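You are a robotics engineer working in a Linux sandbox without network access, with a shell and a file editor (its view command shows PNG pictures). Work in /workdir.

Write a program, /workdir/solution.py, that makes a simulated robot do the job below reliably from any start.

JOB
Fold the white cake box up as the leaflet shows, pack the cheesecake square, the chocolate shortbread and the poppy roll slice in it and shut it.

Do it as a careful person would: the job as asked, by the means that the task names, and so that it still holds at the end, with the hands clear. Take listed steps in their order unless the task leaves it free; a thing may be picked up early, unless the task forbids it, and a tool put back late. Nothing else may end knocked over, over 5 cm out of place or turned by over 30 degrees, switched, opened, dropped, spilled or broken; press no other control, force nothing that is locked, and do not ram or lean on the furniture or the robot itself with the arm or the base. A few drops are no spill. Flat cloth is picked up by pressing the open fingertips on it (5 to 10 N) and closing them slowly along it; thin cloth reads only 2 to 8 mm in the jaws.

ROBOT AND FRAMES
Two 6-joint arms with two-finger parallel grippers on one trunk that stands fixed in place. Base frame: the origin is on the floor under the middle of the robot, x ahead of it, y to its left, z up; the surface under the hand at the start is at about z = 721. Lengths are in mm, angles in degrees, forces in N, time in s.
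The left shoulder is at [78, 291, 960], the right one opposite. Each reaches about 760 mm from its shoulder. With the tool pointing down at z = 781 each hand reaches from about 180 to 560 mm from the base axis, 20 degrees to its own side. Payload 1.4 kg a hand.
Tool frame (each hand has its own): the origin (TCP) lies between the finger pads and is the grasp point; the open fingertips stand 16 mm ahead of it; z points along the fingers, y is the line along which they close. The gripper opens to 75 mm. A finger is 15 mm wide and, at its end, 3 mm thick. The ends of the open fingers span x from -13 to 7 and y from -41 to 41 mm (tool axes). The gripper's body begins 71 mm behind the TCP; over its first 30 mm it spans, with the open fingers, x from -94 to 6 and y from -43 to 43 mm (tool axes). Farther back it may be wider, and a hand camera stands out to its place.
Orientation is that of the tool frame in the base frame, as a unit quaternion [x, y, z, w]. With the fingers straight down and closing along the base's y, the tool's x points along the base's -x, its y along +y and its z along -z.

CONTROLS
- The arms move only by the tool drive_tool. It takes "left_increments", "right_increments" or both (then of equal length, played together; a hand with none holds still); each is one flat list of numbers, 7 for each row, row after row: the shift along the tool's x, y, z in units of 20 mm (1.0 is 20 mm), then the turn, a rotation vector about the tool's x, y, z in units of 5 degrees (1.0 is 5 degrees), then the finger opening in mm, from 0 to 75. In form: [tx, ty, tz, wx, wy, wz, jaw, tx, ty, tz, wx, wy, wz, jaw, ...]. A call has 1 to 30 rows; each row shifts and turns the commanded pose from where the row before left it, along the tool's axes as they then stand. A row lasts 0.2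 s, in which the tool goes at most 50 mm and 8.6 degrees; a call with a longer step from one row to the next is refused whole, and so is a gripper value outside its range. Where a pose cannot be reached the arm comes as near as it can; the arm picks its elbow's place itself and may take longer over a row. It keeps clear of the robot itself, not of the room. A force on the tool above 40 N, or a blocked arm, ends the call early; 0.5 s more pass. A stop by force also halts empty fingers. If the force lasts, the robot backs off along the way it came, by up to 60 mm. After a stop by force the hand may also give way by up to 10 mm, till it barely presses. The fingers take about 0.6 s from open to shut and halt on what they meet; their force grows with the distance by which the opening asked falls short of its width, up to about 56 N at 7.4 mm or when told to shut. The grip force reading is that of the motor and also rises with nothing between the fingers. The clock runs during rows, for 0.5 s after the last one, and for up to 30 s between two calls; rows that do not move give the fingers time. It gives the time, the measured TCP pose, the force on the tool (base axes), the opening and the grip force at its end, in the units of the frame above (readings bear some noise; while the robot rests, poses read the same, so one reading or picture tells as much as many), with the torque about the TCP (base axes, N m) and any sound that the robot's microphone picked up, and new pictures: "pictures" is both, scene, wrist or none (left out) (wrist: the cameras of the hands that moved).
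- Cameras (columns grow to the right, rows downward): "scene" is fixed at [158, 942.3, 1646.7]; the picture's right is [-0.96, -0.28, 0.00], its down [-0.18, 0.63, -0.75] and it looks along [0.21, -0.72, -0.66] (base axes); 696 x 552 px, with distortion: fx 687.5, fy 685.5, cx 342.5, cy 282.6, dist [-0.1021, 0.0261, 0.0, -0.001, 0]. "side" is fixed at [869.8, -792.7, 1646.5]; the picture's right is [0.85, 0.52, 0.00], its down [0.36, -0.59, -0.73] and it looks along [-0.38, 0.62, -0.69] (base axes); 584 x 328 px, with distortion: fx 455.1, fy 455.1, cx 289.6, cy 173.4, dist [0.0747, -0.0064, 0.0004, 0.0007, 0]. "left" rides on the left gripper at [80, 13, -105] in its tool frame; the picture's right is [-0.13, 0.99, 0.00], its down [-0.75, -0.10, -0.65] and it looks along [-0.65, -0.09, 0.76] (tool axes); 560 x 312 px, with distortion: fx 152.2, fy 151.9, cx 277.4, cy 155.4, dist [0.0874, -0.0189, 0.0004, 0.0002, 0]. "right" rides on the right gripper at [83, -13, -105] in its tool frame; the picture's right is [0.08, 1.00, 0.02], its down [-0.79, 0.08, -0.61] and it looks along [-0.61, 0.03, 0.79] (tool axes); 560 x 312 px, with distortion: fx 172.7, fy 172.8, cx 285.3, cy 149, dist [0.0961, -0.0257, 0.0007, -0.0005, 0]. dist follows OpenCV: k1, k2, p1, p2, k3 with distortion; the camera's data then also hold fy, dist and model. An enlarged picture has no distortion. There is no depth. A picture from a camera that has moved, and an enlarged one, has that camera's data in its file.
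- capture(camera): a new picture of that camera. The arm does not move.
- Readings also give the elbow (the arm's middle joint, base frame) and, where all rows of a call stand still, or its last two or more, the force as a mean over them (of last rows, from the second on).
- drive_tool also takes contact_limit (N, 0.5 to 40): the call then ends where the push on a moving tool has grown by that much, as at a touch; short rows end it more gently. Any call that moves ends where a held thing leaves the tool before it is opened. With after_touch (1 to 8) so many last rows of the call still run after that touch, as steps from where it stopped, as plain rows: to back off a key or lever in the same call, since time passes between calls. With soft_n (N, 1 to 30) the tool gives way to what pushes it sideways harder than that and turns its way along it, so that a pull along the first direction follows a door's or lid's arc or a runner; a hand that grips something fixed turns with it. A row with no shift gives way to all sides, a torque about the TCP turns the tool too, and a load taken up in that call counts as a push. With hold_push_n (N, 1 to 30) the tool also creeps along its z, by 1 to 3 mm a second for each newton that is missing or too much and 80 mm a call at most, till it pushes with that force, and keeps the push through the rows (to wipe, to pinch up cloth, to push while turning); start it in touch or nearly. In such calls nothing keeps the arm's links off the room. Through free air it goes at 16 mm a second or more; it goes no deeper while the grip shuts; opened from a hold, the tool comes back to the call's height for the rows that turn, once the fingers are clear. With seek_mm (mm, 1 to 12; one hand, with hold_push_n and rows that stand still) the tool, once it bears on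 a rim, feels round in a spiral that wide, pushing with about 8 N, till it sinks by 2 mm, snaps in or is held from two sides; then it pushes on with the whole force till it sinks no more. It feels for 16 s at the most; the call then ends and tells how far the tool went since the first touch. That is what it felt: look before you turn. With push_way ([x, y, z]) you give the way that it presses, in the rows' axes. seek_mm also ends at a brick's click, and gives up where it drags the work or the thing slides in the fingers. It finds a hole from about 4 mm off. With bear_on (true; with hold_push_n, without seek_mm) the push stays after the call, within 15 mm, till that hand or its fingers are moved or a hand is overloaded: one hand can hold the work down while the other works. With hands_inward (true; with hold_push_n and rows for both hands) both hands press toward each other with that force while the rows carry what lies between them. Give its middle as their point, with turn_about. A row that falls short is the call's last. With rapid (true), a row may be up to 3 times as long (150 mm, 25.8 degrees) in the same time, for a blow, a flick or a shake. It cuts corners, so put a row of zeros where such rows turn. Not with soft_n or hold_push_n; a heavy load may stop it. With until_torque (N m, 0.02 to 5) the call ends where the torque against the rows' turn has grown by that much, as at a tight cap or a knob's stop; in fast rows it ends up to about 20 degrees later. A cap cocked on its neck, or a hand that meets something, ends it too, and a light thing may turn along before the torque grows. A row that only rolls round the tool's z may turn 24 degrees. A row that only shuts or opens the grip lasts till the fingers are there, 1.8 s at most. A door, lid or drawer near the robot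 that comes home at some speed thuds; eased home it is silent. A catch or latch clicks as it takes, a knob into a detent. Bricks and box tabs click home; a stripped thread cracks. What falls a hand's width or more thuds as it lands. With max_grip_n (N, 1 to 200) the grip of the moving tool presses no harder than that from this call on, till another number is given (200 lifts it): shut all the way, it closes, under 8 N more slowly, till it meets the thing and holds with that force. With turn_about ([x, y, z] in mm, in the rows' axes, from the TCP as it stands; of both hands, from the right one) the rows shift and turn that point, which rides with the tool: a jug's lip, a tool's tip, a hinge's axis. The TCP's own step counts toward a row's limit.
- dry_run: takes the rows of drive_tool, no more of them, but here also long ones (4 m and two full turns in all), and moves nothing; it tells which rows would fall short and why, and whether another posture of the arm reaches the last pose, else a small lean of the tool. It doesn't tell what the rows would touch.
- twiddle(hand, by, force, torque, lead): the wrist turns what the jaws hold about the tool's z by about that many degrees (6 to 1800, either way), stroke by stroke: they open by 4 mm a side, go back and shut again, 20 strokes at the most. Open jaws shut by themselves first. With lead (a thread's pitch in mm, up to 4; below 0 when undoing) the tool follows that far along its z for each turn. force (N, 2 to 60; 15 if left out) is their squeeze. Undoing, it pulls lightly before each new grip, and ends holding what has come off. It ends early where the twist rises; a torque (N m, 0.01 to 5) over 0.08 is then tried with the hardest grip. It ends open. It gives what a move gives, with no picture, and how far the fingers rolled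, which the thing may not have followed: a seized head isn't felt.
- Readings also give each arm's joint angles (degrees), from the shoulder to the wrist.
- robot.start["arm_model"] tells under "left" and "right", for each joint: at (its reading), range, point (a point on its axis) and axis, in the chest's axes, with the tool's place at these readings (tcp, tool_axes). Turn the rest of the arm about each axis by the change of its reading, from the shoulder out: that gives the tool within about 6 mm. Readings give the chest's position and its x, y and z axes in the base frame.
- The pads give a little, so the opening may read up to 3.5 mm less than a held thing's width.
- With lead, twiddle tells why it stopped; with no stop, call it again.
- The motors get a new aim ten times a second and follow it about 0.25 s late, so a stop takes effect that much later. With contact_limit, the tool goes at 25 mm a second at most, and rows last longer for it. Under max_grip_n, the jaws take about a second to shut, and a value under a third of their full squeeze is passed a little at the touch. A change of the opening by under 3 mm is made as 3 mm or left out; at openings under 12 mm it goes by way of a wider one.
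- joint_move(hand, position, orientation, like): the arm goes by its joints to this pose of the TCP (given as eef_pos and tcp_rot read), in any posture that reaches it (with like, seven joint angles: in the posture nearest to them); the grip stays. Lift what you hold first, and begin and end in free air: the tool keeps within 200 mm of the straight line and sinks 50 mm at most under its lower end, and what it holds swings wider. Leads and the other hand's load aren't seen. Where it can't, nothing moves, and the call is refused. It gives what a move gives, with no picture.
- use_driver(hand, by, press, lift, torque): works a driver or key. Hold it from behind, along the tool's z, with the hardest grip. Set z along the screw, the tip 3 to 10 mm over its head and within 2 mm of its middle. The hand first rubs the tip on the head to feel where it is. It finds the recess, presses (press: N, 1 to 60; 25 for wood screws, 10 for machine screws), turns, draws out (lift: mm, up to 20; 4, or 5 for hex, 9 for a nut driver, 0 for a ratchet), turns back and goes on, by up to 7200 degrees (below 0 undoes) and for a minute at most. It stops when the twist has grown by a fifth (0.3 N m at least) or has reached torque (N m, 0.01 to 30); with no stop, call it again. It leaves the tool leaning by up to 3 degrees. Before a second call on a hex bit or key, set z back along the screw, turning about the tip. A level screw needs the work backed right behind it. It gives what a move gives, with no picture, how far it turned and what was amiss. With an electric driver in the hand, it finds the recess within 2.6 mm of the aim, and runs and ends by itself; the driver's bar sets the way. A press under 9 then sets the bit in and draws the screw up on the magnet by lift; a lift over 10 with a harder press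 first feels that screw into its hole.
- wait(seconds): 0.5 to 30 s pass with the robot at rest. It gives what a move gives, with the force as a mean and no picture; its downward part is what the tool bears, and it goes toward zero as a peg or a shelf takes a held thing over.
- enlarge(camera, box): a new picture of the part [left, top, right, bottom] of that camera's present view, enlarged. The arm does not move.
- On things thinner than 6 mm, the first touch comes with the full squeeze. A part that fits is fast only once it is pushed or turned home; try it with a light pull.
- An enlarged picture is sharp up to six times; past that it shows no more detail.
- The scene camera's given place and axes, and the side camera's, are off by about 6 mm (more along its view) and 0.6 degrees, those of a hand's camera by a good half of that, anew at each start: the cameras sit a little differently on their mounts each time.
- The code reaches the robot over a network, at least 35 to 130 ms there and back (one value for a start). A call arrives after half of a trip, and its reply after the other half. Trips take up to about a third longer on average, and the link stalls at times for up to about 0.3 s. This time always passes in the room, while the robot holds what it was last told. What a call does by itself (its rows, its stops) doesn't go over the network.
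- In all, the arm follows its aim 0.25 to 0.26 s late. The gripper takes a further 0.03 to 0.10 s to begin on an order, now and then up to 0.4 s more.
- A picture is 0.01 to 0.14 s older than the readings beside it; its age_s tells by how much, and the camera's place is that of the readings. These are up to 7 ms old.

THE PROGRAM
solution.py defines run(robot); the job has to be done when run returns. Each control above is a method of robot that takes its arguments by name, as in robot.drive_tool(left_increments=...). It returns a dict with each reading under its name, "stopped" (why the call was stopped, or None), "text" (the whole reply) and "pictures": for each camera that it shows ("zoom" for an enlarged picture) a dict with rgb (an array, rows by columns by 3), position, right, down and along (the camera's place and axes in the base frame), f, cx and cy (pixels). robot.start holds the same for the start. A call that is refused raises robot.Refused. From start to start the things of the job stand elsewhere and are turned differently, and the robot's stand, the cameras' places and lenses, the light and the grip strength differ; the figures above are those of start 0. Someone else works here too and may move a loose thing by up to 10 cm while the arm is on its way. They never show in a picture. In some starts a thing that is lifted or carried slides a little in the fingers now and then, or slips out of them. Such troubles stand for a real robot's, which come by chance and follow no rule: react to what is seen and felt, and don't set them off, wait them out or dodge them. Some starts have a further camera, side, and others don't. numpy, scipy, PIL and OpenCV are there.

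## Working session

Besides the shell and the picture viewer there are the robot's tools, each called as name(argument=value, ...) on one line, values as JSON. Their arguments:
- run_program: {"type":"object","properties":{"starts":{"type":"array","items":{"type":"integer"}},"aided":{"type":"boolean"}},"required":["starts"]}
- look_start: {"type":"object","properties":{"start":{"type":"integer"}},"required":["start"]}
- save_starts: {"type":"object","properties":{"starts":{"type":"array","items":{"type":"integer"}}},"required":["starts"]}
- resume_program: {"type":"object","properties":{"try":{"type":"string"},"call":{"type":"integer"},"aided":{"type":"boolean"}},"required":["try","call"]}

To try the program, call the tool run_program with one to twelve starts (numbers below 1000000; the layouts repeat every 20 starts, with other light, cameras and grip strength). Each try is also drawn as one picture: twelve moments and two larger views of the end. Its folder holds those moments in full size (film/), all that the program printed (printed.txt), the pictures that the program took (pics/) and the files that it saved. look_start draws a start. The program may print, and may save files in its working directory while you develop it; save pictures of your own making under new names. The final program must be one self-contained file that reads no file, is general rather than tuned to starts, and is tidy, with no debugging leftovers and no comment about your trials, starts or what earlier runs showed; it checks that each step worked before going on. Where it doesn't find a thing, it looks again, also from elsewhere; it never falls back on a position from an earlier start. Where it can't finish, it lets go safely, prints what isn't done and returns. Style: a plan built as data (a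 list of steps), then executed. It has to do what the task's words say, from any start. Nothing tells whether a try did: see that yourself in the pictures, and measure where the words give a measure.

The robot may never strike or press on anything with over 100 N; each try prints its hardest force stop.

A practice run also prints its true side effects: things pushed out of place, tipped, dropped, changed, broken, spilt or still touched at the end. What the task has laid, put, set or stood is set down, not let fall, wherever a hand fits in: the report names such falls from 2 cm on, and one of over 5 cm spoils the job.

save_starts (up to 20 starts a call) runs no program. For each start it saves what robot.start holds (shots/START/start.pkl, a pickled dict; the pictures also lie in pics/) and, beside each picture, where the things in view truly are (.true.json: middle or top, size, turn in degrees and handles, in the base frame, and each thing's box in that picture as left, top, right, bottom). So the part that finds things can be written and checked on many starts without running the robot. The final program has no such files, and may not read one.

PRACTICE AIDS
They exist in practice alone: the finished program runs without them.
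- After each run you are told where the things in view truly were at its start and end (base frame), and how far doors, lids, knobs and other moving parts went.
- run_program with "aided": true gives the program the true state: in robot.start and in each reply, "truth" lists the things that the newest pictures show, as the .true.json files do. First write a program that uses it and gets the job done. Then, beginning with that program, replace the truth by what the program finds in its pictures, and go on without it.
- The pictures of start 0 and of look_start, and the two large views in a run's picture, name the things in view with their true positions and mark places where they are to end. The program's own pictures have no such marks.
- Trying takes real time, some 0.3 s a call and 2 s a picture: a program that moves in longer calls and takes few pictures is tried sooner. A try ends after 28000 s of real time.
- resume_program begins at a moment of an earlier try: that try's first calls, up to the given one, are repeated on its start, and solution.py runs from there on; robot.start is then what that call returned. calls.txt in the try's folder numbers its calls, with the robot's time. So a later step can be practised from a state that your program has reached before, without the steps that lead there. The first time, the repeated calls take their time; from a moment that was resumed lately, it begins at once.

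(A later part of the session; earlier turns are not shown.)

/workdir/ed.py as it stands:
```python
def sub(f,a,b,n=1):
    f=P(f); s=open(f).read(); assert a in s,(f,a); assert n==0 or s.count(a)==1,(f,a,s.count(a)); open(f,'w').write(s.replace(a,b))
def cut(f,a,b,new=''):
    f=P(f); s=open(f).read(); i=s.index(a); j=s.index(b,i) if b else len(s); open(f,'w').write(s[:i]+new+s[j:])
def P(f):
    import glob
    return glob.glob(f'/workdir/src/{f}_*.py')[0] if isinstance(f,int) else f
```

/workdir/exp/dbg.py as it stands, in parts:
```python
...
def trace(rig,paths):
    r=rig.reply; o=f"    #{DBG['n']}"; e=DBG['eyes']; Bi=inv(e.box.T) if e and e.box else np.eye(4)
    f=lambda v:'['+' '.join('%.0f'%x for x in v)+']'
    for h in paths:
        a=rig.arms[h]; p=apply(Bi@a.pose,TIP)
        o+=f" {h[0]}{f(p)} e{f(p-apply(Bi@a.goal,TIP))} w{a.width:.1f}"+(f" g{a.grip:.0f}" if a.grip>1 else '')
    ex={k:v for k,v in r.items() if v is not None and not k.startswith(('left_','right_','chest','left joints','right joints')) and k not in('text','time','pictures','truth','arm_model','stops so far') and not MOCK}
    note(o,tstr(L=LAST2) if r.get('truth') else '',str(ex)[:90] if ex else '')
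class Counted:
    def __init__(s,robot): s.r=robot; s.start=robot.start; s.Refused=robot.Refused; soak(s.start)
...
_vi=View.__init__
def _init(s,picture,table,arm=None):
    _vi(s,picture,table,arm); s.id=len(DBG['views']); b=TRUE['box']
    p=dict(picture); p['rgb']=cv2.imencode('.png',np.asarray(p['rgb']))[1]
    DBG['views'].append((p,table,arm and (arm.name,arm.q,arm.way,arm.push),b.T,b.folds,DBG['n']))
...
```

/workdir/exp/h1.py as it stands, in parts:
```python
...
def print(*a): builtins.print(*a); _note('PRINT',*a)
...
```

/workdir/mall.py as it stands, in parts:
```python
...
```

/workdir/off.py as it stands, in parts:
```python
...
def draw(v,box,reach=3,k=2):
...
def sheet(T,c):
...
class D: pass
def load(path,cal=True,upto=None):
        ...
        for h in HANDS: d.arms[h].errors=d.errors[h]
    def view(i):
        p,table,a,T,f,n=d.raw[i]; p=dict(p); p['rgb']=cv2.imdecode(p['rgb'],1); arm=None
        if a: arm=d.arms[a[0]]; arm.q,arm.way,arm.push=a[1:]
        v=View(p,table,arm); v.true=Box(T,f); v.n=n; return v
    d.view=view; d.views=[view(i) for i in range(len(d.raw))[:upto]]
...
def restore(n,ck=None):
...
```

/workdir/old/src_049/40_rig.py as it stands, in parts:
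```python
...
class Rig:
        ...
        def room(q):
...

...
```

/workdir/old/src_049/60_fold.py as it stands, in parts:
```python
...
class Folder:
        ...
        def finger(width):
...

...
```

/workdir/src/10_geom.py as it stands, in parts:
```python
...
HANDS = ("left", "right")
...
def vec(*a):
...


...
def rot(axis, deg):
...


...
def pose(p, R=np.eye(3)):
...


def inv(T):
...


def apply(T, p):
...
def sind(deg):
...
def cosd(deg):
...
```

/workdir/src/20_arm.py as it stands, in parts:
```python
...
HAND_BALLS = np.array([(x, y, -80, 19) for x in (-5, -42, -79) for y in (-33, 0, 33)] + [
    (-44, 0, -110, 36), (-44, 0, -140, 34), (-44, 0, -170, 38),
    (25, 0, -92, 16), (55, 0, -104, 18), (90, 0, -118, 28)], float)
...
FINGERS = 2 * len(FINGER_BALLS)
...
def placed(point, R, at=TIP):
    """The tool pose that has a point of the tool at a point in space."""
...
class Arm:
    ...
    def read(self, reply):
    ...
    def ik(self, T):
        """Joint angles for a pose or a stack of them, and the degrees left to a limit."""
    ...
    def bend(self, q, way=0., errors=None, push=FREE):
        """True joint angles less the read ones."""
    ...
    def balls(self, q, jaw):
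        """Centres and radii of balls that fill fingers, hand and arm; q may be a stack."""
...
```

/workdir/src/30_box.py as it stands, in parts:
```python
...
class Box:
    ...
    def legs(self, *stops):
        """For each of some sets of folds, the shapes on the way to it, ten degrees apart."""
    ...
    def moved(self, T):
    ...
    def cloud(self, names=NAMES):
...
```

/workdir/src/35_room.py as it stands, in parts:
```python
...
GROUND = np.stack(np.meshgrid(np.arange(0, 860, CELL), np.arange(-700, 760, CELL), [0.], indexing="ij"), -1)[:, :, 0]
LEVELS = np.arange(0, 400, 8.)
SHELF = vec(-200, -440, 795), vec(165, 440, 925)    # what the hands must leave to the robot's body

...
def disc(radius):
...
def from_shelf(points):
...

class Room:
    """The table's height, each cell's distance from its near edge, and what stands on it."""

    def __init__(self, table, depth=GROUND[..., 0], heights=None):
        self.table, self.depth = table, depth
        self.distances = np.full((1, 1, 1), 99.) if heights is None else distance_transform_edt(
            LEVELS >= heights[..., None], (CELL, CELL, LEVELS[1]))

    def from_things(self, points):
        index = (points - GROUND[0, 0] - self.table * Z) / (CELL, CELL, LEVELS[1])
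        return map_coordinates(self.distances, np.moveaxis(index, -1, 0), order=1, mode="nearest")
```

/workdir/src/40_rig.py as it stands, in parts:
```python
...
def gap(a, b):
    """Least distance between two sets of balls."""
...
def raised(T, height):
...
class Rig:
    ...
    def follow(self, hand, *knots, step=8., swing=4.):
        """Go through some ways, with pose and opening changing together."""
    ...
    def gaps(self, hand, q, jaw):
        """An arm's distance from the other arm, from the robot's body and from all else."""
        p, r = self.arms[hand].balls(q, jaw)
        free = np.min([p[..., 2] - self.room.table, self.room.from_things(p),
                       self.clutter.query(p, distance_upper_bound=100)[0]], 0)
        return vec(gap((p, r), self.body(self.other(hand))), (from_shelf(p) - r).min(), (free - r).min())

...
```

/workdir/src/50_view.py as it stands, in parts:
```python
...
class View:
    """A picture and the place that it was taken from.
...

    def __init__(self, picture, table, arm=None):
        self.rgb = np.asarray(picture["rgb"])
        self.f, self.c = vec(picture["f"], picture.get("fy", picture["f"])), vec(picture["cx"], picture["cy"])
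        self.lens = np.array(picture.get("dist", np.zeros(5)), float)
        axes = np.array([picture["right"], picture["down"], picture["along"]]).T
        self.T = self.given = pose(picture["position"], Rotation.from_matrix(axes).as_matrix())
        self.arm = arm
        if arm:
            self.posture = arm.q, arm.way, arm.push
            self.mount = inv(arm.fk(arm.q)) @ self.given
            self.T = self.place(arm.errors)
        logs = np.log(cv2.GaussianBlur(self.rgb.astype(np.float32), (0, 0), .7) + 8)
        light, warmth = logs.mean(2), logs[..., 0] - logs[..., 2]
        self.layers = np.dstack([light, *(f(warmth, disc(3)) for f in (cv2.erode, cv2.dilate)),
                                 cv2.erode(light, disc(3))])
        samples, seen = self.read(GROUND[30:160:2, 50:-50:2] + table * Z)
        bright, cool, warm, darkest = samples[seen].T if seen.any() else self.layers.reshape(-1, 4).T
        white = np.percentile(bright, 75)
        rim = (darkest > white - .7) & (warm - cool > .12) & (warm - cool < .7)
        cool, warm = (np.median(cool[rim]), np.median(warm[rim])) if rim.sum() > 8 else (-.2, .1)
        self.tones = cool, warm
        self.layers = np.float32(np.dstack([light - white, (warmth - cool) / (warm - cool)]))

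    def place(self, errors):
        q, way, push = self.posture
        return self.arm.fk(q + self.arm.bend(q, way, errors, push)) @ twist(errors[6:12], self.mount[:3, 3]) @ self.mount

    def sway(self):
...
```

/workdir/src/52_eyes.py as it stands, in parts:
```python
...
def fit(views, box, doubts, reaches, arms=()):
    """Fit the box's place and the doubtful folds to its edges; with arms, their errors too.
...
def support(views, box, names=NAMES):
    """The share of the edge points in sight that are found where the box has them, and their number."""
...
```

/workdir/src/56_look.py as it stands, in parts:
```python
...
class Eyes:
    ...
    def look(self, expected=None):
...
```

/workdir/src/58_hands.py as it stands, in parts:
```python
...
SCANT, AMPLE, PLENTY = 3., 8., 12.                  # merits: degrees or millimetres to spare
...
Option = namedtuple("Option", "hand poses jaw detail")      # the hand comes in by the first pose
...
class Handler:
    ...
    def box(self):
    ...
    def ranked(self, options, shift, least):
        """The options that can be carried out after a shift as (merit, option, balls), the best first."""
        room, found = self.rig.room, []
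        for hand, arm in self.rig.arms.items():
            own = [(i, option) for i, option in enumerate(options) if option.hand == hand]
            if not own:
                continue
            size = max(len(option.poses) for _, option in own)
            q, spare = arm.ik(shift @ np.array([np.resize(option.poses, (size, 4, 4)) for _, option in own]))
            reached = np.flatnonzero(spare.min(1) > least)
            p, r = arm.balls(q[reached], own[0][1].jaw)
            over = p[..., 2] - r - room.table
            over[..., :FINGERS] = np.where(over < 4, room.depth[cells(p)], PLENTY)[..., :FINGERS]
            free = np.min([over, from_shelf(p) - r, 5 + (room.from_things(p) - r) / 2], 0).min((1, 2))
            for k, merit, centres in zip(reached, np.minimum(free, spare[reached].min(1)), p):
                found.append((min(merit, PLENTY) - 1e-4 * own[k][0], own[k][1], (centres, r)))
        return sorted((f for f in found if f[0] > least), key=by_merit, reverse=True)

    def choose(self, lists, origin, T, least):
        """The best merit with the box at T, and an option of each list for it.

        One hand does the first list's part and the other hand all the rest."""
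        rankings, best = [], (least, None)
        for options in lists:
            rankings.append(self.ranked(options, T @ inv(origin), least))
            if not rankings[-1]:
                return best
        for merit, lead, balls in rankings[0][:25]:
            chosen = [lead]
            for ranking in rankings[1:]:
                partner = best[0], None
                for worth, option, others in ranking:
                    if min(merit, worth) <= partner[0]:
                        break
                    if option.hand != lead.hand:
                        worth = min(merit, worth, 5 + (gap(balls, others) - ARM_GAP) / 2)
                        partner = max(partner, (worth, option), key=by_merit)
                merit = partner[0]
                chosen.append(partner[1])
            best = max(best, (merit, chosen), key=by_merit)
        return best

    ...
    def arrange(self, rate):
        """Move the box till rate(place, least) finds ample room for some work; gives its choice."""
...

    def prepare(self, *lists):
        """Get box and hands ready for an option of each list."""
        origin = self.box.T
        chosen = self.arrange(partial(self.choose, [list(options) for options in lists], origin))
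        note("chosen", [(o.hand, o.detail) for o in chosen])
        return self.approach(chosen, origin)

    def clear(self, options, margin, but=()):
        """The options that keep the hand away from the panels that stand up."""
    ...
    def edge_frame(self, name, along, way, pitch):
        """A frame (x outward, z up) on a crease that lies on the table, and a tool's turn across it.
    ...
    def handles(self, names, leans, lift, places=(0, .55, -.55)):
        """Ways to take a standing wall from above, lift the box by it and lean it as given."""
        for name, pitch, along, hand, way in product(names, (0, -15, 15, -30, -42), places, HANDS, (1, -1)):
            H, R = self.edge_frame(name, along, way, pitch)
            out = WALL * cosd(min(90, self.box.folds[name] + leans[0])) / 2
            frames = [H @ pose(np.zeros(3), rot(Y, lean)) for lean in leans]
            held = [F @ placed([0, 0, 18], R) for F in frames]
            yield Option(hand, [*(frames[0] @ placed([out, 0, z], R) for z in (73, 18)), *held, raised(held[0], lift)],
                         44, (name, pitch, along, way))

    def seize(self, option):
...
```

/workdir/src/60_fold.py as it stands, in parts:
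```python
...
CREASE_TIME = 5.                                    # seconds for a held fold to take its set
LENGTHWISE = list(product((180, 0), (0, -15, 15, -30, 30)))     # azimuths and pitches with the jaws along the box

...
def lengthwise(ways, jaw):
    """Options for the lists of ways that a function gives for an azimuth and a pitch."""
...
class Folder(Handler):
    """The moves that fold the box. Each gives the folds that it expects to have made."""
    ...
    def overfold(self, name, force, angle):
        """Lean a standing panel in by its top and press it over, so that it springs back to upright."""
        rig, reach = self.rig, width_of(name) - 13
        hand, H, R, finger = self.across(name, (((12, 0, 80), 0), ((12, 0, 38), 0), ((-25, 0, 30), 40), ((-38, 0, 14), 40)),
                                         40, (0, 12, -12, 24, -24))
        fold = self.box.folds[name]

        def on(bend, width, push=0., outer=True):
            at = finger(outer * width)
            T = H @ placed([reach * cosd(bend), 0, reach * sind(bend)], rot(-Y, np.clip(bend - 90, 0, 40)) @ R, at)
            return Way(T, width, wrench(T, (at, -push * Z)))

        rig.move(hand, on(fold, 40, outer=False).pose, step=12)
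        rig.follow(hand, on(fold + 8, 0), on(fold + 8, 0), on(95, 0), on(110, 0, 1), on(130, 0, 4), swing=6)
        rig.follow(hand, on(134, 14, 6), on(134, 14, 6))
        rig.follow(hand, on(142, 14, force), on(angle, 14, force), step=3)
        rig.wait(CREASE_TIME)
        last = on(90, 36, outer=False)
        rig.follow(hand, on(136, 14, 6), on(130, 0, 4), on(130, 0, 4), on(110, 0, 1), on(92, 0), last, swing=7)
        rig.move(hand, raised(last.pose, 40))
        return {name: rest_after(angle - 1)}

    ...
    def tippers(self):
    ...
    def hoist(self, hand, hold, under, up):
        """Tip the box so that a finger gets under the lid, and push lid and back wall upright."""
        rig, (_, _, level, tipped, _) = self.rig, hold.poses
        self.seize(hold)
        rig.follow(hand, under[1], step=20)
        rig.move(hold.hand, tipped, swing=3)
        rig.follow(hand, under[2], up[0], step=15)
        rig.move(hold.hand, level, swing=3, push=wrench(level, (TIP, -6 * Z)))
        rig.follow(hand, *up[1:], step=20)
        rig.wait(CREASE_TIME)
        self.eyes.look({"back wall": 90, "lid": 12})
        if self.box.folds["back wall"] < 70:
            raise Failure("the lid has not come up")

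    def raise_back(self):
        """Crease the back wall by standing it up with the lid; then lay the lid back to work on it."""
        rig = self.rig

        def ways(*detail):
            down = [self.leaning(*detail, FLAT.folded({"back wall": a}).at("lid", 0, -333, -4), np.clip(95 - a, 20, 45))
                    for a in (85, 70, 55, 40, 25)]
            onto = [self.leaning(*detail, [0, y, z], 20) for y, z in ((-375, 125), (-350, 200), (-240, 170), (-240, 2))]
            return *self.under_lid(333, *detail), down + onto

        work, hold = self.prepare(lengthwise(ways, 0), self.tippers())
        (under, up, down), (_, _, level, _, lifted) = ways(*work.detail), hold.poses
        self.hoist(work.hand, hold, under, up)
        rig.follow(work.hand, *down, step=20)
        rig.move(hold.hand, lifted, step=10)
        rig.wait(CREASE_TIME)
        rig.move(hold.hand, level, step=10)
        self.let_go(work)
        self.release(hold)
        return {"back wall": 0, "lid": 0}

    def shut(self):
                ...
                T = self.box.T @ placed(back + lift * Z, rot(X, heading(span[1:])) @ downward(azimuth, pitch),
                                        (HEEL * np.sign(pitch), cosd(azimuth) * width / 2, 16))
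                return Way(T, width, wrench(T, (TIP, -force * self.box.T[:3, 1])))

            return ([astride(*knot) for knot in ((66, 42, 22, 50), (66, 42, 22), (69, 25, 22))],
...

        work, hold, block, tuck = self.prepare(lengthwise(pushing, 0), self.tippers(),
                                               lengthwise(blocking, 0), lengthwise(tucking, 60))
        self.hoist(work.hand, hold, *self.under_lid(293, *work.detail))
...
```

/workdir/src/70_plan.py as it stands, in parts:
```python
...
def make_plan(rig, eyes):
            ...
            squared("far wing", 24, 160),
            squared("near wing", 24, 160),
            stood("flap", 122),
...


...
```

```bash
cd /workdir && cat exp/p1.py | cut -c1-200 | head -60; grep -rhoE "arm would [a-z' ]*" runs/*/log.txt runs/*/printed.txt 2>/dev/null | sort | uniq -c
```

```text
def rows_of(A,poses,jaw):
    out=[]
    for B in poses:
        s=inv(A)@B; out+=[*s[:3,3]/20,*np.degrees(rotvec(s[:3,:3]))/5,jaw]; A=B
    return [float(x) for x in out]
def body(robot,rig,eyes,F):
    rng=np.random.default_rng(1); D=[]
    rig.park('right'); rig.park('left')
    n=0
    while n<160:
        h=HANDS[n%2]; arm=rig.arms[h]
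        R=turn(np.radians(rng.normal(size=3)*[20,20,0]))@downward(rng.uniform(0,360))
        p=vec(330,arm.side*rng.uniform(-80,480),721+rng.uniform(0,130))
        P=[placed(p-X*8*k,R) for k in range(26)]
        sp=arm.ik(P)[1]
        if sp[:16].min()<4: continue
        P=P[:np.argmax(np.r_[sp,-1]<4)]
        if rig.shelf_gap(rig.sweep(h,P[-1:],50))>15: continue
        pre=[blend(arm.command,raised(P[0],40),s) for s in (.33,.66,1)]
        if arm.spare(pre)<4: continue
        n+=1; jaw=float(rng.choice([0,75]))
        if MOCK: continue
        try: r=robot.dry_run(**{h+'_increments':rows_of(arm.command,pre+P,jaw)}); D.append(('shelf',h,pre+P,jaw,r['text']))
        except robot.Refused as e: note(e)
    n=0
    while n<160:
        P={}; c=vec(rng.uniform(280,450),rng.uniform(-100,100),760); d=rot(Z,rng.uniform(-50,50))@Y
        for h in HANDS:
            arm=rig.arms[h]
            R=turn(np.radians(rng.normal(size=3)*[20,20,0]))@downward(rng.uniform(0,360)); dz=rng.uniform(0,60)*Z
            P[h]=[placed(c+dz+arm.side*d*(160-5*k),R) for k in range(27)]
            P[h]=[blend(arm.command,P[h][0],s) for s in (.3,.6,.9)]+P[h]
        if min(rig.arms[h].spare(P[h]) for h in HANDS)<4: continue
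        if min(rig.shelf_gap(rig.sweep(h,P[h],50)) for h in HANDS)<40: continue
        g=[gap(*(rig.sweep(h,P[h][i:i+1],50) for h in HANDS)) for i in range(30)]
        if min(g[:5])<60 or min(g)>0: continue
        n+=1; jaw=float(rng.choice([0,75]))
        if MOCK: continue
        try: r=robot.dry_run(**{h+'_increments':rows_of(rig.arms[h].command,P[h],jaw) for h in HANDS}); D.append(('arms',None,P,jaw,r['text']))
        except robot.Refused as e: note(e)
    pickle.dump(D,open('probe.pkl','wb'))
    if MOCK: return
    note(r.keys())
    # resync test
    DBG['on']=True
    arm=rig.arms['left']
    rig.travel('left',placed([330,200,800],downward(180)))
    note('cmd',arm.command[:3,3],'read',arm.reading[:3,3])
    T=raised(arm.reading,5); rig.take(robot.joint_move(hand='left',position=[float(x) for x in T[:3,3]],orientation=[float(x) for x in Rotation.from_matrix(T[:3,:3]).as_quat()])); arm.restart(T)
    note('cmd',arm.command[:3,3],'read',arm.reading[:3,3]); note(rig.reply['text'])
    for p in ([330,200,830],[330,200,790],[360,200,790],[330,200,790]): rig.move('left',placed(p,downward(180)))
      2 arm would meet the other arm
      6 arm would meet the robot's body
```

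```bash
cd /workdir && ls runs | tail -3 && sed -i "s/str(ex)\[:90\] if ex else ''/str(ex).replace('out of reach, approached as far as the arm can','OOR')[:130] if ex else ''/" exp/dbg.py && cat > t.py <<'EOF'
from off import *
import collections
D=pickle.load(open('probe.pkl','rb'))
print(D[0][4][:500]); 
c=collections.Counter(m for d in D for m in set(re.findall(r"would [a-z' ]*",d[4]))); print(c)
EOF
python3 t.py | cut -c1-700
```

```text
056_start37
056_start38
056_start39Traceback (most recent call last):
  File "/workdir/t.py", line 4, in <module>
    print(D[0][4][:500]);
          ~^^^
IndexError: list index out of range
```

```bash
cd /workdir && cat > t.py <<'EOF'
from off import *
d=load('runs/056_start38',True,0)
rig,eyes=restore(18,d.cks[424]); F=Folder(rig,eyes); a=rig.arms['right']; print(a.errors[:6])
H,R=F.edge_frame('near wing',-.35,1,9)
for z in (90,68,40,12):
    T=H@placed((17,0,z),rot(-Y,-5)@R); q=a.ik(T)[0]
    for qq in (q,q-a.bend(q)):
        p,r=a.balls(qq,75); g=from_shelf(p)-r; i=g.argmin(); print(z,np.degrees(qq).round(),i,p[i].round(),r[i],g[i].round(1), 'self',gap((p[:31],r[:31]),(p[-8:],r[-8:])).round())
print(np.degrees(a.low),np.degrees(a.high),a.foot)
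d=load('runs/056_start36',True,0)
rig,eyes=restore(16,d.cks[38])
for h,a in rig.arms.items():
    p,r=a.balls(a.q,75); g=from_shelf(p)-r; i=g.argmin(); print(h,a.errors[:6],np.degrees(a.q).round(),i,p[i].round(),r[i],g[i].round(1),'self',gap((p[:31],r[:31]),(p[-8:],r[-8:])).round())
EOF
python3 t.py; grep -c . runs/056_start36/log.txt; grep "OOR\|out of reach," runs/056_start36/log.txt | cut -c1-60
```

```text
[-0.7 -0.8  0.2 -1.3  0.9 -1.3]
90 [ 60.  26. 110.  50.  98. -24.] 5 [188. -55. 875.] 14.0 9.4 self -8.0
90 [ 61.  26. 110.  52.  98. -23.] 5 [182. -54. 878.] 14.0 3.2 self -8.0
68 [ 60.  28. 112.  46.  98. -24.] 5 [188. -55. 853.] 14.0 9.4 self -8.0
68 [ 61.  28. 111.  47.  98. -23.] 5 [182. -54. 856.] 14.0 3.3 self -8.0
40 [ 60.  32. 114.  40.  98. -24.] 5 [188. -55. 825.] 14.0 9.4 self -8.0
40 [ 61.  32. 113.  42.  98. -23.] 5 [182. -53. 828.] 14.0 3.4 self -8.0
12 [ 60.  37. 115.  35.  98. -24.] 5 [188. -55. 797.] 14.0 9.4 self -8.0
12 [ 61.  37. 114.  36.  98. -23.] 5 [182. -53. 800.] 14.0 3.4 self -8.0
[-148.  -88.    2.  -88.    2. -118.] [173. 118. 175.  88. 178. 118.] [  60. -300.  960.]
left [ 0.7 -1.  -0.3  1.7  1.2 -1. ] [-11. -14. 128.  57.  83. -33.] 30 [ 161.  387. 1024.] 28.0 71.1 self -8.0
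right [ 0.7 -0.6  0.2  2.2  1.4 -1.5] [-13. -25. 139.  50.  82.  -8.] 30 [ 121. -326.  998.] 28.0 45.4 self -8.0
65
    #31 r[21 -317 169] e[3 -7 6] w75.0  {'right hand out of 
    #68 r[26 -316 171] e[8 -7 8] w75.0  {'right hand out of 
    #105 r[27 -317 173] e[9 -8 10] w75.0  {'right hand out o
```

```bash
cd /workdir && grep -n "crease the .* wing" runs/056_start35/log.txt | cut -c1-60; a=$(grep "crease the far wing" runs/056_start35/log.txt | head -1 | sed -E 's/#([0-9]+).*/\1/'); ./lg 056_start35 $a $((a+26)) t | cut -c1-110; a=$(grep "crease the near wing" runs/056_start35/log.txt | head -1 | sed -E 's/#([0-9]+).*/\1/'); ./lg 056_start35 $((a+14)) $((a+56)) t | cut -c1-110
```

```text
301:#377 crease the far wing square cpu20
313:#392 crease the far wing square cpu21
374:#469 crease the near wing square cpu25
396:#498 crease the near wing square cpu28
408:#513 crease the near wing square cpu28
056_start35 #377 box[398,195,714]y-8t0 beN=93 wF=71 wN=1
#377 crease far wing square [(R (-0.35 -1 0))]
#378 r[74 -273 68] e[-21 -13 -12] w44.8
#379 r[96 -263 81] e[1 -2 1] w39.6
#383 r[93 -263 34] e[0 -2 4] w39.6
#384 r[64 -263 28] e[2 -2 3] w0.8 g53 box[403,194,714]y-8t0 wF=130
#385 r[49 -271 6] e[-6 -10 -12] w14 box[396,195,714]y-14t0 wF=118
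#386 r[49 -270 8] e[2 -9 2] w12.8 wF=122
#388 r[84 -260 33] e[1 1 1] w36 box[395,197,714]y-8t0 lid=-1 wF=73
#389 r[82 -263 67] e[-1 -2 -5] w36 #392 box[395,197,714]y-8t0 lid=-1 wF=73
#392 crease far wing square [(R (-0.35 -1 0))]
#393 r[95 -260 83] e[1 1 3] w40
#397 r[93 -262 32] e[1 -1 2] w40
#398 r[64 -266 23] e[2 -5 -1] w0.8 g53 box[396,194,714]y-8t0 lid=0 wF=130
#399 r[52 -266 7] e[-3 -5 -11] w14.4 g1 wF=156
#400 r[51 -265 8] e[4 -4 2] w12.8 wF=161
#402 r[83 -260 33] e[0 1 1] w36 box[395,200,714]y-8t0 bw=1 lid=-1 wF=93
#403 r[81 -263 69] e[-2 -3 -3] w36
056_start35 #483 box[364,133,714]y0t0 [(R (0.7 1 -12))]
#484 l[-109 209 188] e[-0 -0 -1] w43.6
#485 r[-96 -280 80] e[-1 -3 0] w39.6
#489 r[-94 -273 33] e[-0 -1 2] w39.6
#490 r[-60 -269 27] e[1 2 2] w0.8 g53 box[364,137,715]y0t0 wN=129
#491 r[-47 -269 7] e[8 3 -12] w13.6 box[372,144,714]y7t0 wN=112
#492 r[-44 -268 5] e[2 4 -2] w12 wN=116
#494 r[-84 -273 33] e[-1 -2 -0] w36.4 box[367,133,714]y1t0 wN=72
#495 r[-83 -272 74] e[-1 -0 1] w36.4 #498 box[367,133,714]y1t0 wN=72
#498 crease near wing square [(R (0.7 -1 12))]
#499 r[-125 -269 142] e[-31 9 62] w36.4
#500 r[-98 -278 80] e[-4 -1 0] w40.4
#504 r[-94 -272 33] e[-1 -1 1] w40.4
#505 r[-59 -269 27] e[2 3 2] w0.8 g53 box[364,136,714]y2t0 wN=128
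#506 r[-51 -273 9] e[3 -1 -11] w13.6 box[368,141,714]y8t0 wN=108
#507 r[-48 -273 5] e[-1 -1 -2] w12.4 wN=114
#509 r[-84 -274 32] e[-1 -2 -1] w36.4 box[369,131,714]y2t0 wN=72
#510 r[-81 -272 74] e[2 -1 1] w36.4 #513 box[369,131,714]y2t0
#513 crease near wing square [(R (0.7 -1 12))]
#514 r[-93 -278 82] e[1 -0 2] w39.6
#518 r[-94 -275 32] e[-2 -3 0] w39.6
#519 r[-59 -269 27] e[2 3 1] w0.8 g53 box[367,138,714]y3t0 wN=128
#520 r[-55 -271 12] e[-1 0 -7] w14.8 box[368,138,714]y4t0 wN=133
#521 r[-48 -272 6] e[-1 -0 -2] w13.2 wN=155
#523 r[-85 -274 33] e[-2 -2 -0] w36 box[370,134,714]y2t0 wN=91
#524 r[-83 -273 72] e[-0 -2 -2] w36
```

```bash
cd /workdir && cat > t.py <<'EOF'
exec(open('/workdir/ed.py').read())
sub(35,"SHELF = vec(-200, -440, 795), vec(165, 440, 925)    # what the hands must leave to the robot's body",
"SHELF = vec(-200, -440, 795), vec(168, 440, 925)    # what the arms must leave to the robot's body\nCHEST = 112.                                        # how far ahead the hands must stay at any height")
sub(35,'''class Room:''','''def from_body(arm, q, jaw):
    """An arm's distance from the robot's body as the robot reckons it, by its readings; q may be a stack."""
    p, r = arm.balls(q - np.radians(arm.errors[:6]), jaw)
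    hand = FINGERS + len(HAND_BALLS)
    return np.minimum((from_shelf(p) - r).min(-1), (p[..., 0] - r - CHEST)[..., :hand].min(-1))


class Room:''')
sub(40,"(from_shelf(p) - r).min(), (free - r).min())","from_body(self.arms[hand], q, jaw).min(), (free - r).min())")
sub(58,'''            free = np.min([over, from_shelf(p) - r, 5 + (room.from_things(p) - r) / 2], 0).min((1, 2))
''','''            free = np.minimum(np.minimum(over, 5 + (room.from_things(p) - r) / 2).min((1, 2)),
                              from_body(arm, q[reached], own[0][1].jaw).min(1))
''')
sub(58,'''    def choose(self, lists, origin, T, least):
        """The best merit with the box at T, and an option of each list for it.

        One hand does the first list's part and the other hand all the rest."""
        rankings, best = [], (least, None)
        for options in lists:
            rankings.append(self.ranked(options, T @ inv(origin), least))
            if not rankings[-1]:
                return best
        for merit, lead, balls in rankings[0][:25]:
            chosen = [lead]
''','''    def choose(self, lists, swept, origin, T, least):
        """The best merit with the box at T, and an option of each list for it.

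        One hand does the first list's part and the other hand all the rest. The card sweeps some points."""
        rankings, best = [], (least, None)
        leeway = from_shelf(apply(T @ inv(origin), swept) + 12 * X).min(initial=PLENTY)
        for options in lists:
            rankings.append(leeway > least and self.ranked(options, T @ inv(origin), least))
            if not rankings[-1]:
                return best
        for merit, lead, balls in rankings[0][:25]:
            merit, chosen = min(merit, leeway), [lead]
''')
sub(58,'''    def prepare(self, *lists):
        """Get box and hands ready for an option of each list."""
        origin = self.box.T
        chosen = self.arrange(partial(self.choose, [list(options) for options in lists], origin))''','''    def prepare(self, *lists, shapes=()):
        """Get box and hands ready for an option of each list, with room for the box to take some shapes."""
        origin, swept = self.box.T, np.vstack([np.zeros((0, 3)), *(shape.cloud() for shape in shapes)])
        chosen = self.arrange(partial(self.choose, [list(options) for options in lists], swept, origin))''')
sub(58,'''        for name, pitch, along, hand, way in product(names, (0, -15, 15, -30, -42), places, HANDS, (1, -1)):
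''','''        options = []
        for name, pitch, along, hand, way in product(names, (0, -15, 15, -30, -42), places, HANDS, (1, -1)):
''')
sub(58,'''            yield Option(hand, [*(frames[0] @ placed([out, 0, z], R) for z in (73, 18)), *held, raised(held[0], lift)],
                         44, (name, pitch, along, way))
''','''            coming = [frames[0] @ placed([out, 0, z], R) for z in (73, 18)]
            options.append(Option(hand, [*coming, *held, raised(held[0], lift)], 44, (name, pitch, along, way)))
        return self.clear(options, 0)
''')
sub(60,'''        work, hold = self.prepare(lengthwise(ways, 0), self.tippers())
''','''        work, hold = self.prepare(lengthwise(ways, 0), self.tippers(), shapes=self.box.legs(UPRIGHT)[0])
''')
sub(60,'''lengthwise(blocking, 0), lengthwise(tucking, 60))''','''lengthwise(blocking, 0), lengthwise(tucking, 60),
                                               shapes=self.box.legs(UPRIGHT)[0])''')
sub(60,'''self.eyes.look({"back wall": 90, "lid": 12})''','''self.eyes.look(UPRIGHT)''')
sub(60,'''LENGTHWISE =''','''UPRIGHT = {"back wall": 90, "lid": 12}              # the open lid, pushed up by a finger
LENGTHWISE =''')
sub(60,'''            at = finger(outer * width)
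            T = H @ placed([reach * cosd(bend), 0, reach * sind(bend)], rot(-Y, np.clip(bend - 90, 0, 40)) @ R, at)''',
'''            at, tilt = finger(outer * width), np.clip(bend - 90, 0, 33 if width else 40)
            T = H @ placed([reach * cosd(bend), 0, reach * sind(bend)], rot(-Y, tilt) @ R, at)''')
sub(60,'''        rig.follow(hand, on(134, 14, 6), on(134, 14, 6))
        rig.follow(hand, on(142, 14, force), on(angle, 14, force), step=3)''','''        rig.follow(hand, on(140, 14, 4), on(140, 14, 6), step=20, swing=8)
        rig.follow(hand, on(146, 14, force), on(angle, 14, force), step=3)''')
EOF
python3 t.py; ./mk 'true=1,calls=850'; cat > mkck2.py <<'EOF'
import pickle,sys,zlib
for p in sys.argv[1:]:
    n=int(p.rstrip('/').split('start')[1])%20; c=pickle.load(open(p+'/d.pkl','rb'))['cks']
    for k in sorted(c):
        x=pickle.loads(zlib.decompress(c[k]))
        if x['box']: x.update(stage=1,n=0); open(f'/workdir/ck/{n}','wb').write(zlib.compress(pickle.dumps(x))); print(n,k,end='; '); break
EOF
python3 mkck2.py runs/056* runs/051*; python3 mall.py | cut -c1-330
```

```text
14 58; 15 55; 16 38; 17 58; 18 55; 19 54; 13 35; 0: pl24/24 pl24/4 pr20/20 calls 366 sim 767 cpu 9
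1: priNS:4.0>12.0[370,130,-0,] pl24/24 pr28/12 pr28/28 calls 374 sim 794 cpu 10
2: priNS:3.0>12.0[351,128,4,] turNB:4.7>11.2[370,120,-0,] raiBW:3.0>10.7[297,270,11,] pl0/0 pacCS:3.0>11.0[380,115,3,] pl32/28 pl8/8 shuLC:3.0>9.5[341,219,3,] calls 394 sim 797 cpu 19
3: raiBW:3.0>11.3[323,183,5,] pl20/20 pacCS:3.0>11.8[370,130,-0,] pr8/8 pr28/28 calls 381 sim 800 cpu 13
4: turFF:6.3>12.0[370,130,-0,] priNW:4.6>11.9[376,134,0,] pacCS:5.2>10.9[370,130,-0,] pl40/36 pr20/20 pr28/28 calls 390 sim 815 cpu 15
5: priNS:3.9>12.0[373,65,18,] turFF=7.6 turNF:3.4>8.8[372,137,-2,] rolFW:3.0>7.2[366,82,14,] rolFW=7.2 turFB:3.0>8.2[338,239,18,] turNB:4.0>11.0[408,16,-7,] priNW:3.0>12.0[354,169,12,] creNW:6.8>12.0[370,130,-0,] priFO:3.0>11.7[377,130,5,] pacCS:4.4>6.9[332,191,5,] pacCS=6.9 pr48/36 pacCS:4.2>9.1[407,50,13,] pr44/40 pacPR:3.0>6.
6: priNS:3.0>12.0[370,130,-0,] pl16/16 pl20/16 pr28/28 calls 373 sim 783 cpu 10
7: priFW:4.0>12.0[344,128,-3,] priNW:5.8>12.0[370,130,-0,] pr20/20 pl20/20 pl0/0 shuLC:3.0>7.3[344,166,4,] shuLC:7.3>9.5[337,229,-0,] calls 395 sim 822 cpu 17
8: priFS:7.8>12.0[370,130,-0,] priNS:3.0>12.0[427,126,-10,] creNS:6.3>12.0[370,130,-0,] raiBW:3.0>12.0[355,162,11,] pl36/36 pr8/8 pl48/40 calls 395 sim 829 cpu 15
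9: priFS:4.7>11.4[277,103,9,] priNS:3.0>12.0[334,61,20,] turFF:4.9>11.7[323,126,7,] rolFW:3.0>11.7[323,109,5,] turNB:3.0>9.5[345,64,15,] raiBW:3.0>12.0[323,126,7,] pacCS:3.0>10.9[322,73,0,] pr40/36 pacCS:3.0>9.7[347,71,17,] pr32/12 pl32/32 shuLC:4.6>10.0[329,119,13,] calls 431 sim 864 cpu 46
10: raiBW:3.0>12.0[340,154,-3,] priNW:3.0>11.5[384,159,-7,] pl36/36 pl32/16 pl36/36 calls 380 sim 780 cpu 13
11: priNS:3.0>12.0[370,130,-0,] raiBW:3.0>12.0[350,174,3,] priFW:7.7>11.3[370,130,-0,] pl28/28 pl8/8 pr28/28 calls 387 sim 799 cpu 14
13: turFB:3.3>11.9[362,182,-1,] raiBW:3.3>10.6[341,219,3,] priFW:3.1>12.0[327,175,2,] priNW:6.1>11.2[307,171,11,] priFO:5.3>11.8[339,183,1,] pl32/32 pl28/0 pl40/40 calls 404 sim 835 cpu 20
14: priNS:3.0>12.0[339,141,-11,] turNB:3.0>12.0[375,226,-15,] raiBW:3.0>5.3[307,150,-4,] raiBW=5.3 priNW:3.0>12.0[388,297,-9,] pacCS:3.0>11.6[363,135,-6,] pr20/20 pr8/8 pl20/20 calls 402 sim 826 cpu 25
15: priNW:3.0>12.0[363,129,9,] pr20/20 pl12/12 pl24/24 calls 372 sim 773 cpu 12
16: priFS!there is no room for it priFS!there is no room for it priFS!there is no room for it priFS!there is no room for it priFS!there is no room for it priFS!there is no room for it calls 13 sim 15 cpu 7
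17: turFB:3.0>11.0[369,137,-1,] raiBW:3.0>11.0[369,216,1,] priNW:3.0>12.0[391,141,5,] pl24/24 pl28/28 pr36/36 calls 388 sim 808 cpu 17
18: priNS:3.0>12.0[362,138,-4,] raiBW:3.0>11.1[353,182,0,] priFW:6.5>11.7[356,132,-3,] priNW:5.0>12.0[370,130,-0,] pl4/4 pl16/12 pr28/28 calls 395 sim 804 cpu 16
19: priFS:6.0>12.0[370,130,-0,] priNS:3.0>12.0[384,132,-3,] turFB:6.8>11.3[367,136,-0,] pl20/20 pr36/12 pr28/28 calls 387 sim 814 cpu 15
```

```bash
cd /workdir && cat > t.py <<'EOF'
from off import *
d=load('runs/056_start39')
for cam in ('left','right',None):
    V=[v for v in d.views if (v.arm and v.arm.name)==cam and v.rgb.shape[0]!=328]
    t=np.array([v.tones for v in V]); print(cam,len(V),np.percentile(t,[0,10,50,90,100],axis=0).T.round(2).tolist())
for ids,T,f,ex,n in d.looks[::3]:
    V=[d.views[i] for i in ids]; t=V[-1].true; t=t.moved(d.G@pose(t.T[:3,3]*[1,1,0],t.T[:3,:3]))
    V[2].T=V[2].given
    print(n,[('%.2f/%d'%support([v],t)) for v in V[:2]],end='; ')
EOF
python3 t.py
```

```text
left 89 [[-0.04, -0.04, -0.02, -0.02, 0.01], [0.1, 0.11, 0.12, 0.16, 0.25]]
right 89 [[-0.17, -0.16, -0.14, -0.13, -0.04], [-0.02, -0.01, 0.02, 0.05, 0.16]]
None 77 [[-0.11, -0.11, -0.1, -0.1, -0.08], [0.03, 0.05, 0.06, 0.07, 0.11]]
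54 ['0.38/94', '0.82/210']; 71 ['0.19/24', '0.79/199']; 102 ['0.90/117', '0.82/199']; 121 ['0.77/147', '0.80/202']; 144 ['0.70/176', '0.78/203']; 166 ['0.67/94', '0.74/186']; 196 ['0.10/13', '0.76/185']; 214 ['0.39/58', '0.59/144']; 244 ['0.50/67', '0.69/104']; 269 ['0.29/87', '0.59/91']; 309 ['0.35/81', '0.42/142']; 333 ['0.54/91', '0.78/150']; 362 ['0.41/100', '0.54/198']; 391 ['0.38/70', '0.71/205']; 414 ['0.61/240', '0.17/22']; 442 ['0.57/227', '0.36/46']; 462 ['0.42/92', '0.60/213']; 490 ['0.66/255', '0.18/22']; 512 ['0.63/241', '0.60/76']; 540 ['0.60/228', '0.26/33']; 558 ['0.61/246', '0.43/142']; 588 ['0.67/280', '0.61/155']; 609 ['0.00/0', '0.57/221']; 647 ['0.53/196', '0.42/131']; 676 ['0.41/91', '0.27/55']; 710 ['0.40/81', '0.62/54']; 
```

```bash
cd /workdir && cat > t.py <<'EOF'
exec(open('/workdir/ed.py').read())
cut(50,"        logs = np.log(cv2","    def place(self",'''        logs = np.log(cv2.GaussianBlur(self.rgb.astype(np.float32), (0, 0), .7) + 8)
        light, warmth = logs.mean(2), logs[..., 0] - logs[..., 2]
        white, cool, warm = self.palette = self.gauge(light, warmth, table) if palette is None else palette
        self.layers = np.float32(np.dstack([light - white, (warmth - cool) / (warm - cool)]))

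    def gauge(self, light, warmth, table):
        """The brightness of white, and the warmth of table and card where the two meet."""
        self.layers = np.dstack([light, *(f(warmth, disc(3)) for f in (cv2.erode, cv2.dilate)),
                                 cv2.erode(light, disc(3))])
        samples, seen = self.read(GROUND[30:160:2, 50:-50:2] + table * Z)
        bright, cool, warm, darkest = samples[seen].T if seen.any() else self.layers.reshape(-1, 4).T
        white = np.percentile(bright, 75)
        rim = (darkest > white - .7) & (warm - cool > .12) & (warm - cool < .7)
        return white, *((np.median(cool[rim]), np.median(warm[rim])) if rim.sum() > 8 else (-.2, .1))

''')
sub(50,"def __init__(self, picture, table, arm=None):","def __init__(self, picture, table, arm=None, palette=None):")
sub('/workdir/exp/dbg.py',"def _init(s,picture,table,arm=None):\n    _vi(s,picture,table,arm)","def _init(s,picture,table,arm=None,palette=None):\n    _vi(s,picture,table,arm,palette)")
sub('/workdir/off.py',"def view(i):","def view(i,palette=None):")
sub('/workdir/off.py',"View(p,table,arm)","View(p,table,arm,palette)")
EOF
python3 t.py; cat > t.py <<'EOF'
from off import *
d=load('runs/056_start39')
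for cam in ('left','right',None):
    V=[v for v in d.views if (v.arm and v.arm.name)==cam and v.rgb.shape[0]!=328]
    # true card / table warmth & light per picture
    R=[]
    for v in V[8::6]:
        t=v.true; t=t.moved(d.G@pose(t.T[:3,3]*[1,1,0],t.T[:3,:3])); s,seen=v.read(t.cloud(['lid','base'])); s=s[seen&(s[:,0]>-1)]
        w,c,h=v.palette
        if len(s)>30: R.append('%.2f/%.2f/%.2f'%(w,np.median(s[:,0])+w,np.median(s[:,1])*(h-c)+c))
    print(cam,*R)
T=[]
for k in (24,27,69,75):
    ids,_,f,ex,n=d.looks[k]
    V=[d.views[i] for i in ids]; t=V[-1].true; t=t.moved(d.G@pose(t.T[:3,3]*[1,1,0],t.T[:3,:3])); b=fit(V,t,{},(6,4,3,2))[0]
    T+=[draw(v,b,2,1) for v in V[:2]]+[cv2.resize(draw(V[2],b,2,2)[250:718,250:1090],(560,312),interpolation=cv2.INTER_AREA)]
sheet(T,3)
EOF
python3 t.py
```

```text
left 5.25/5.25/0.11 5.30/5.31/0.11 5.23/5.24/0.11 5.32/5.34/0.11 5.24/5.29/0.11 5.26/5.19/0.12 5.34/5.28/0.12 5.25/5.19/0.11 5.19/5.18/0.12 5.25/5.12/0.12 5.26/5.29/0.11 5.24/5.23/0.11 5.29/5.09/0.14 5.26/4.61/0.17
right 5.34/5.31/-0.01 5.38/5.38/-0.02 5.32/5.32/-0.02 5.42/5.45/-0.02 5.45/5.45/-0.02 5.38/5.38/-0.01 5.30/5.25/-0.01 5.28/5.30/-0.01 5.30/5.30/-0.01 5.32/5.27/-0.01 5.28/5.33/-0.01 5.22/5.21/-0.01 5.23/5.02/-0.00 5.29/5.24/-0.00
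None 5.14/5.23/0.03 5.14/5.19/0.03 5.14/5.19/0.03 5.17/5.18/0.04 5.18/5.18/0.03 5.15/5.13/0.02 5.18/5.10/0.05 5.11/5.01/0.03 5.20/5.15/0.03 5.17/5.08/0.05 5.10/4.65/0.03 5.12/5.04/0.03
```

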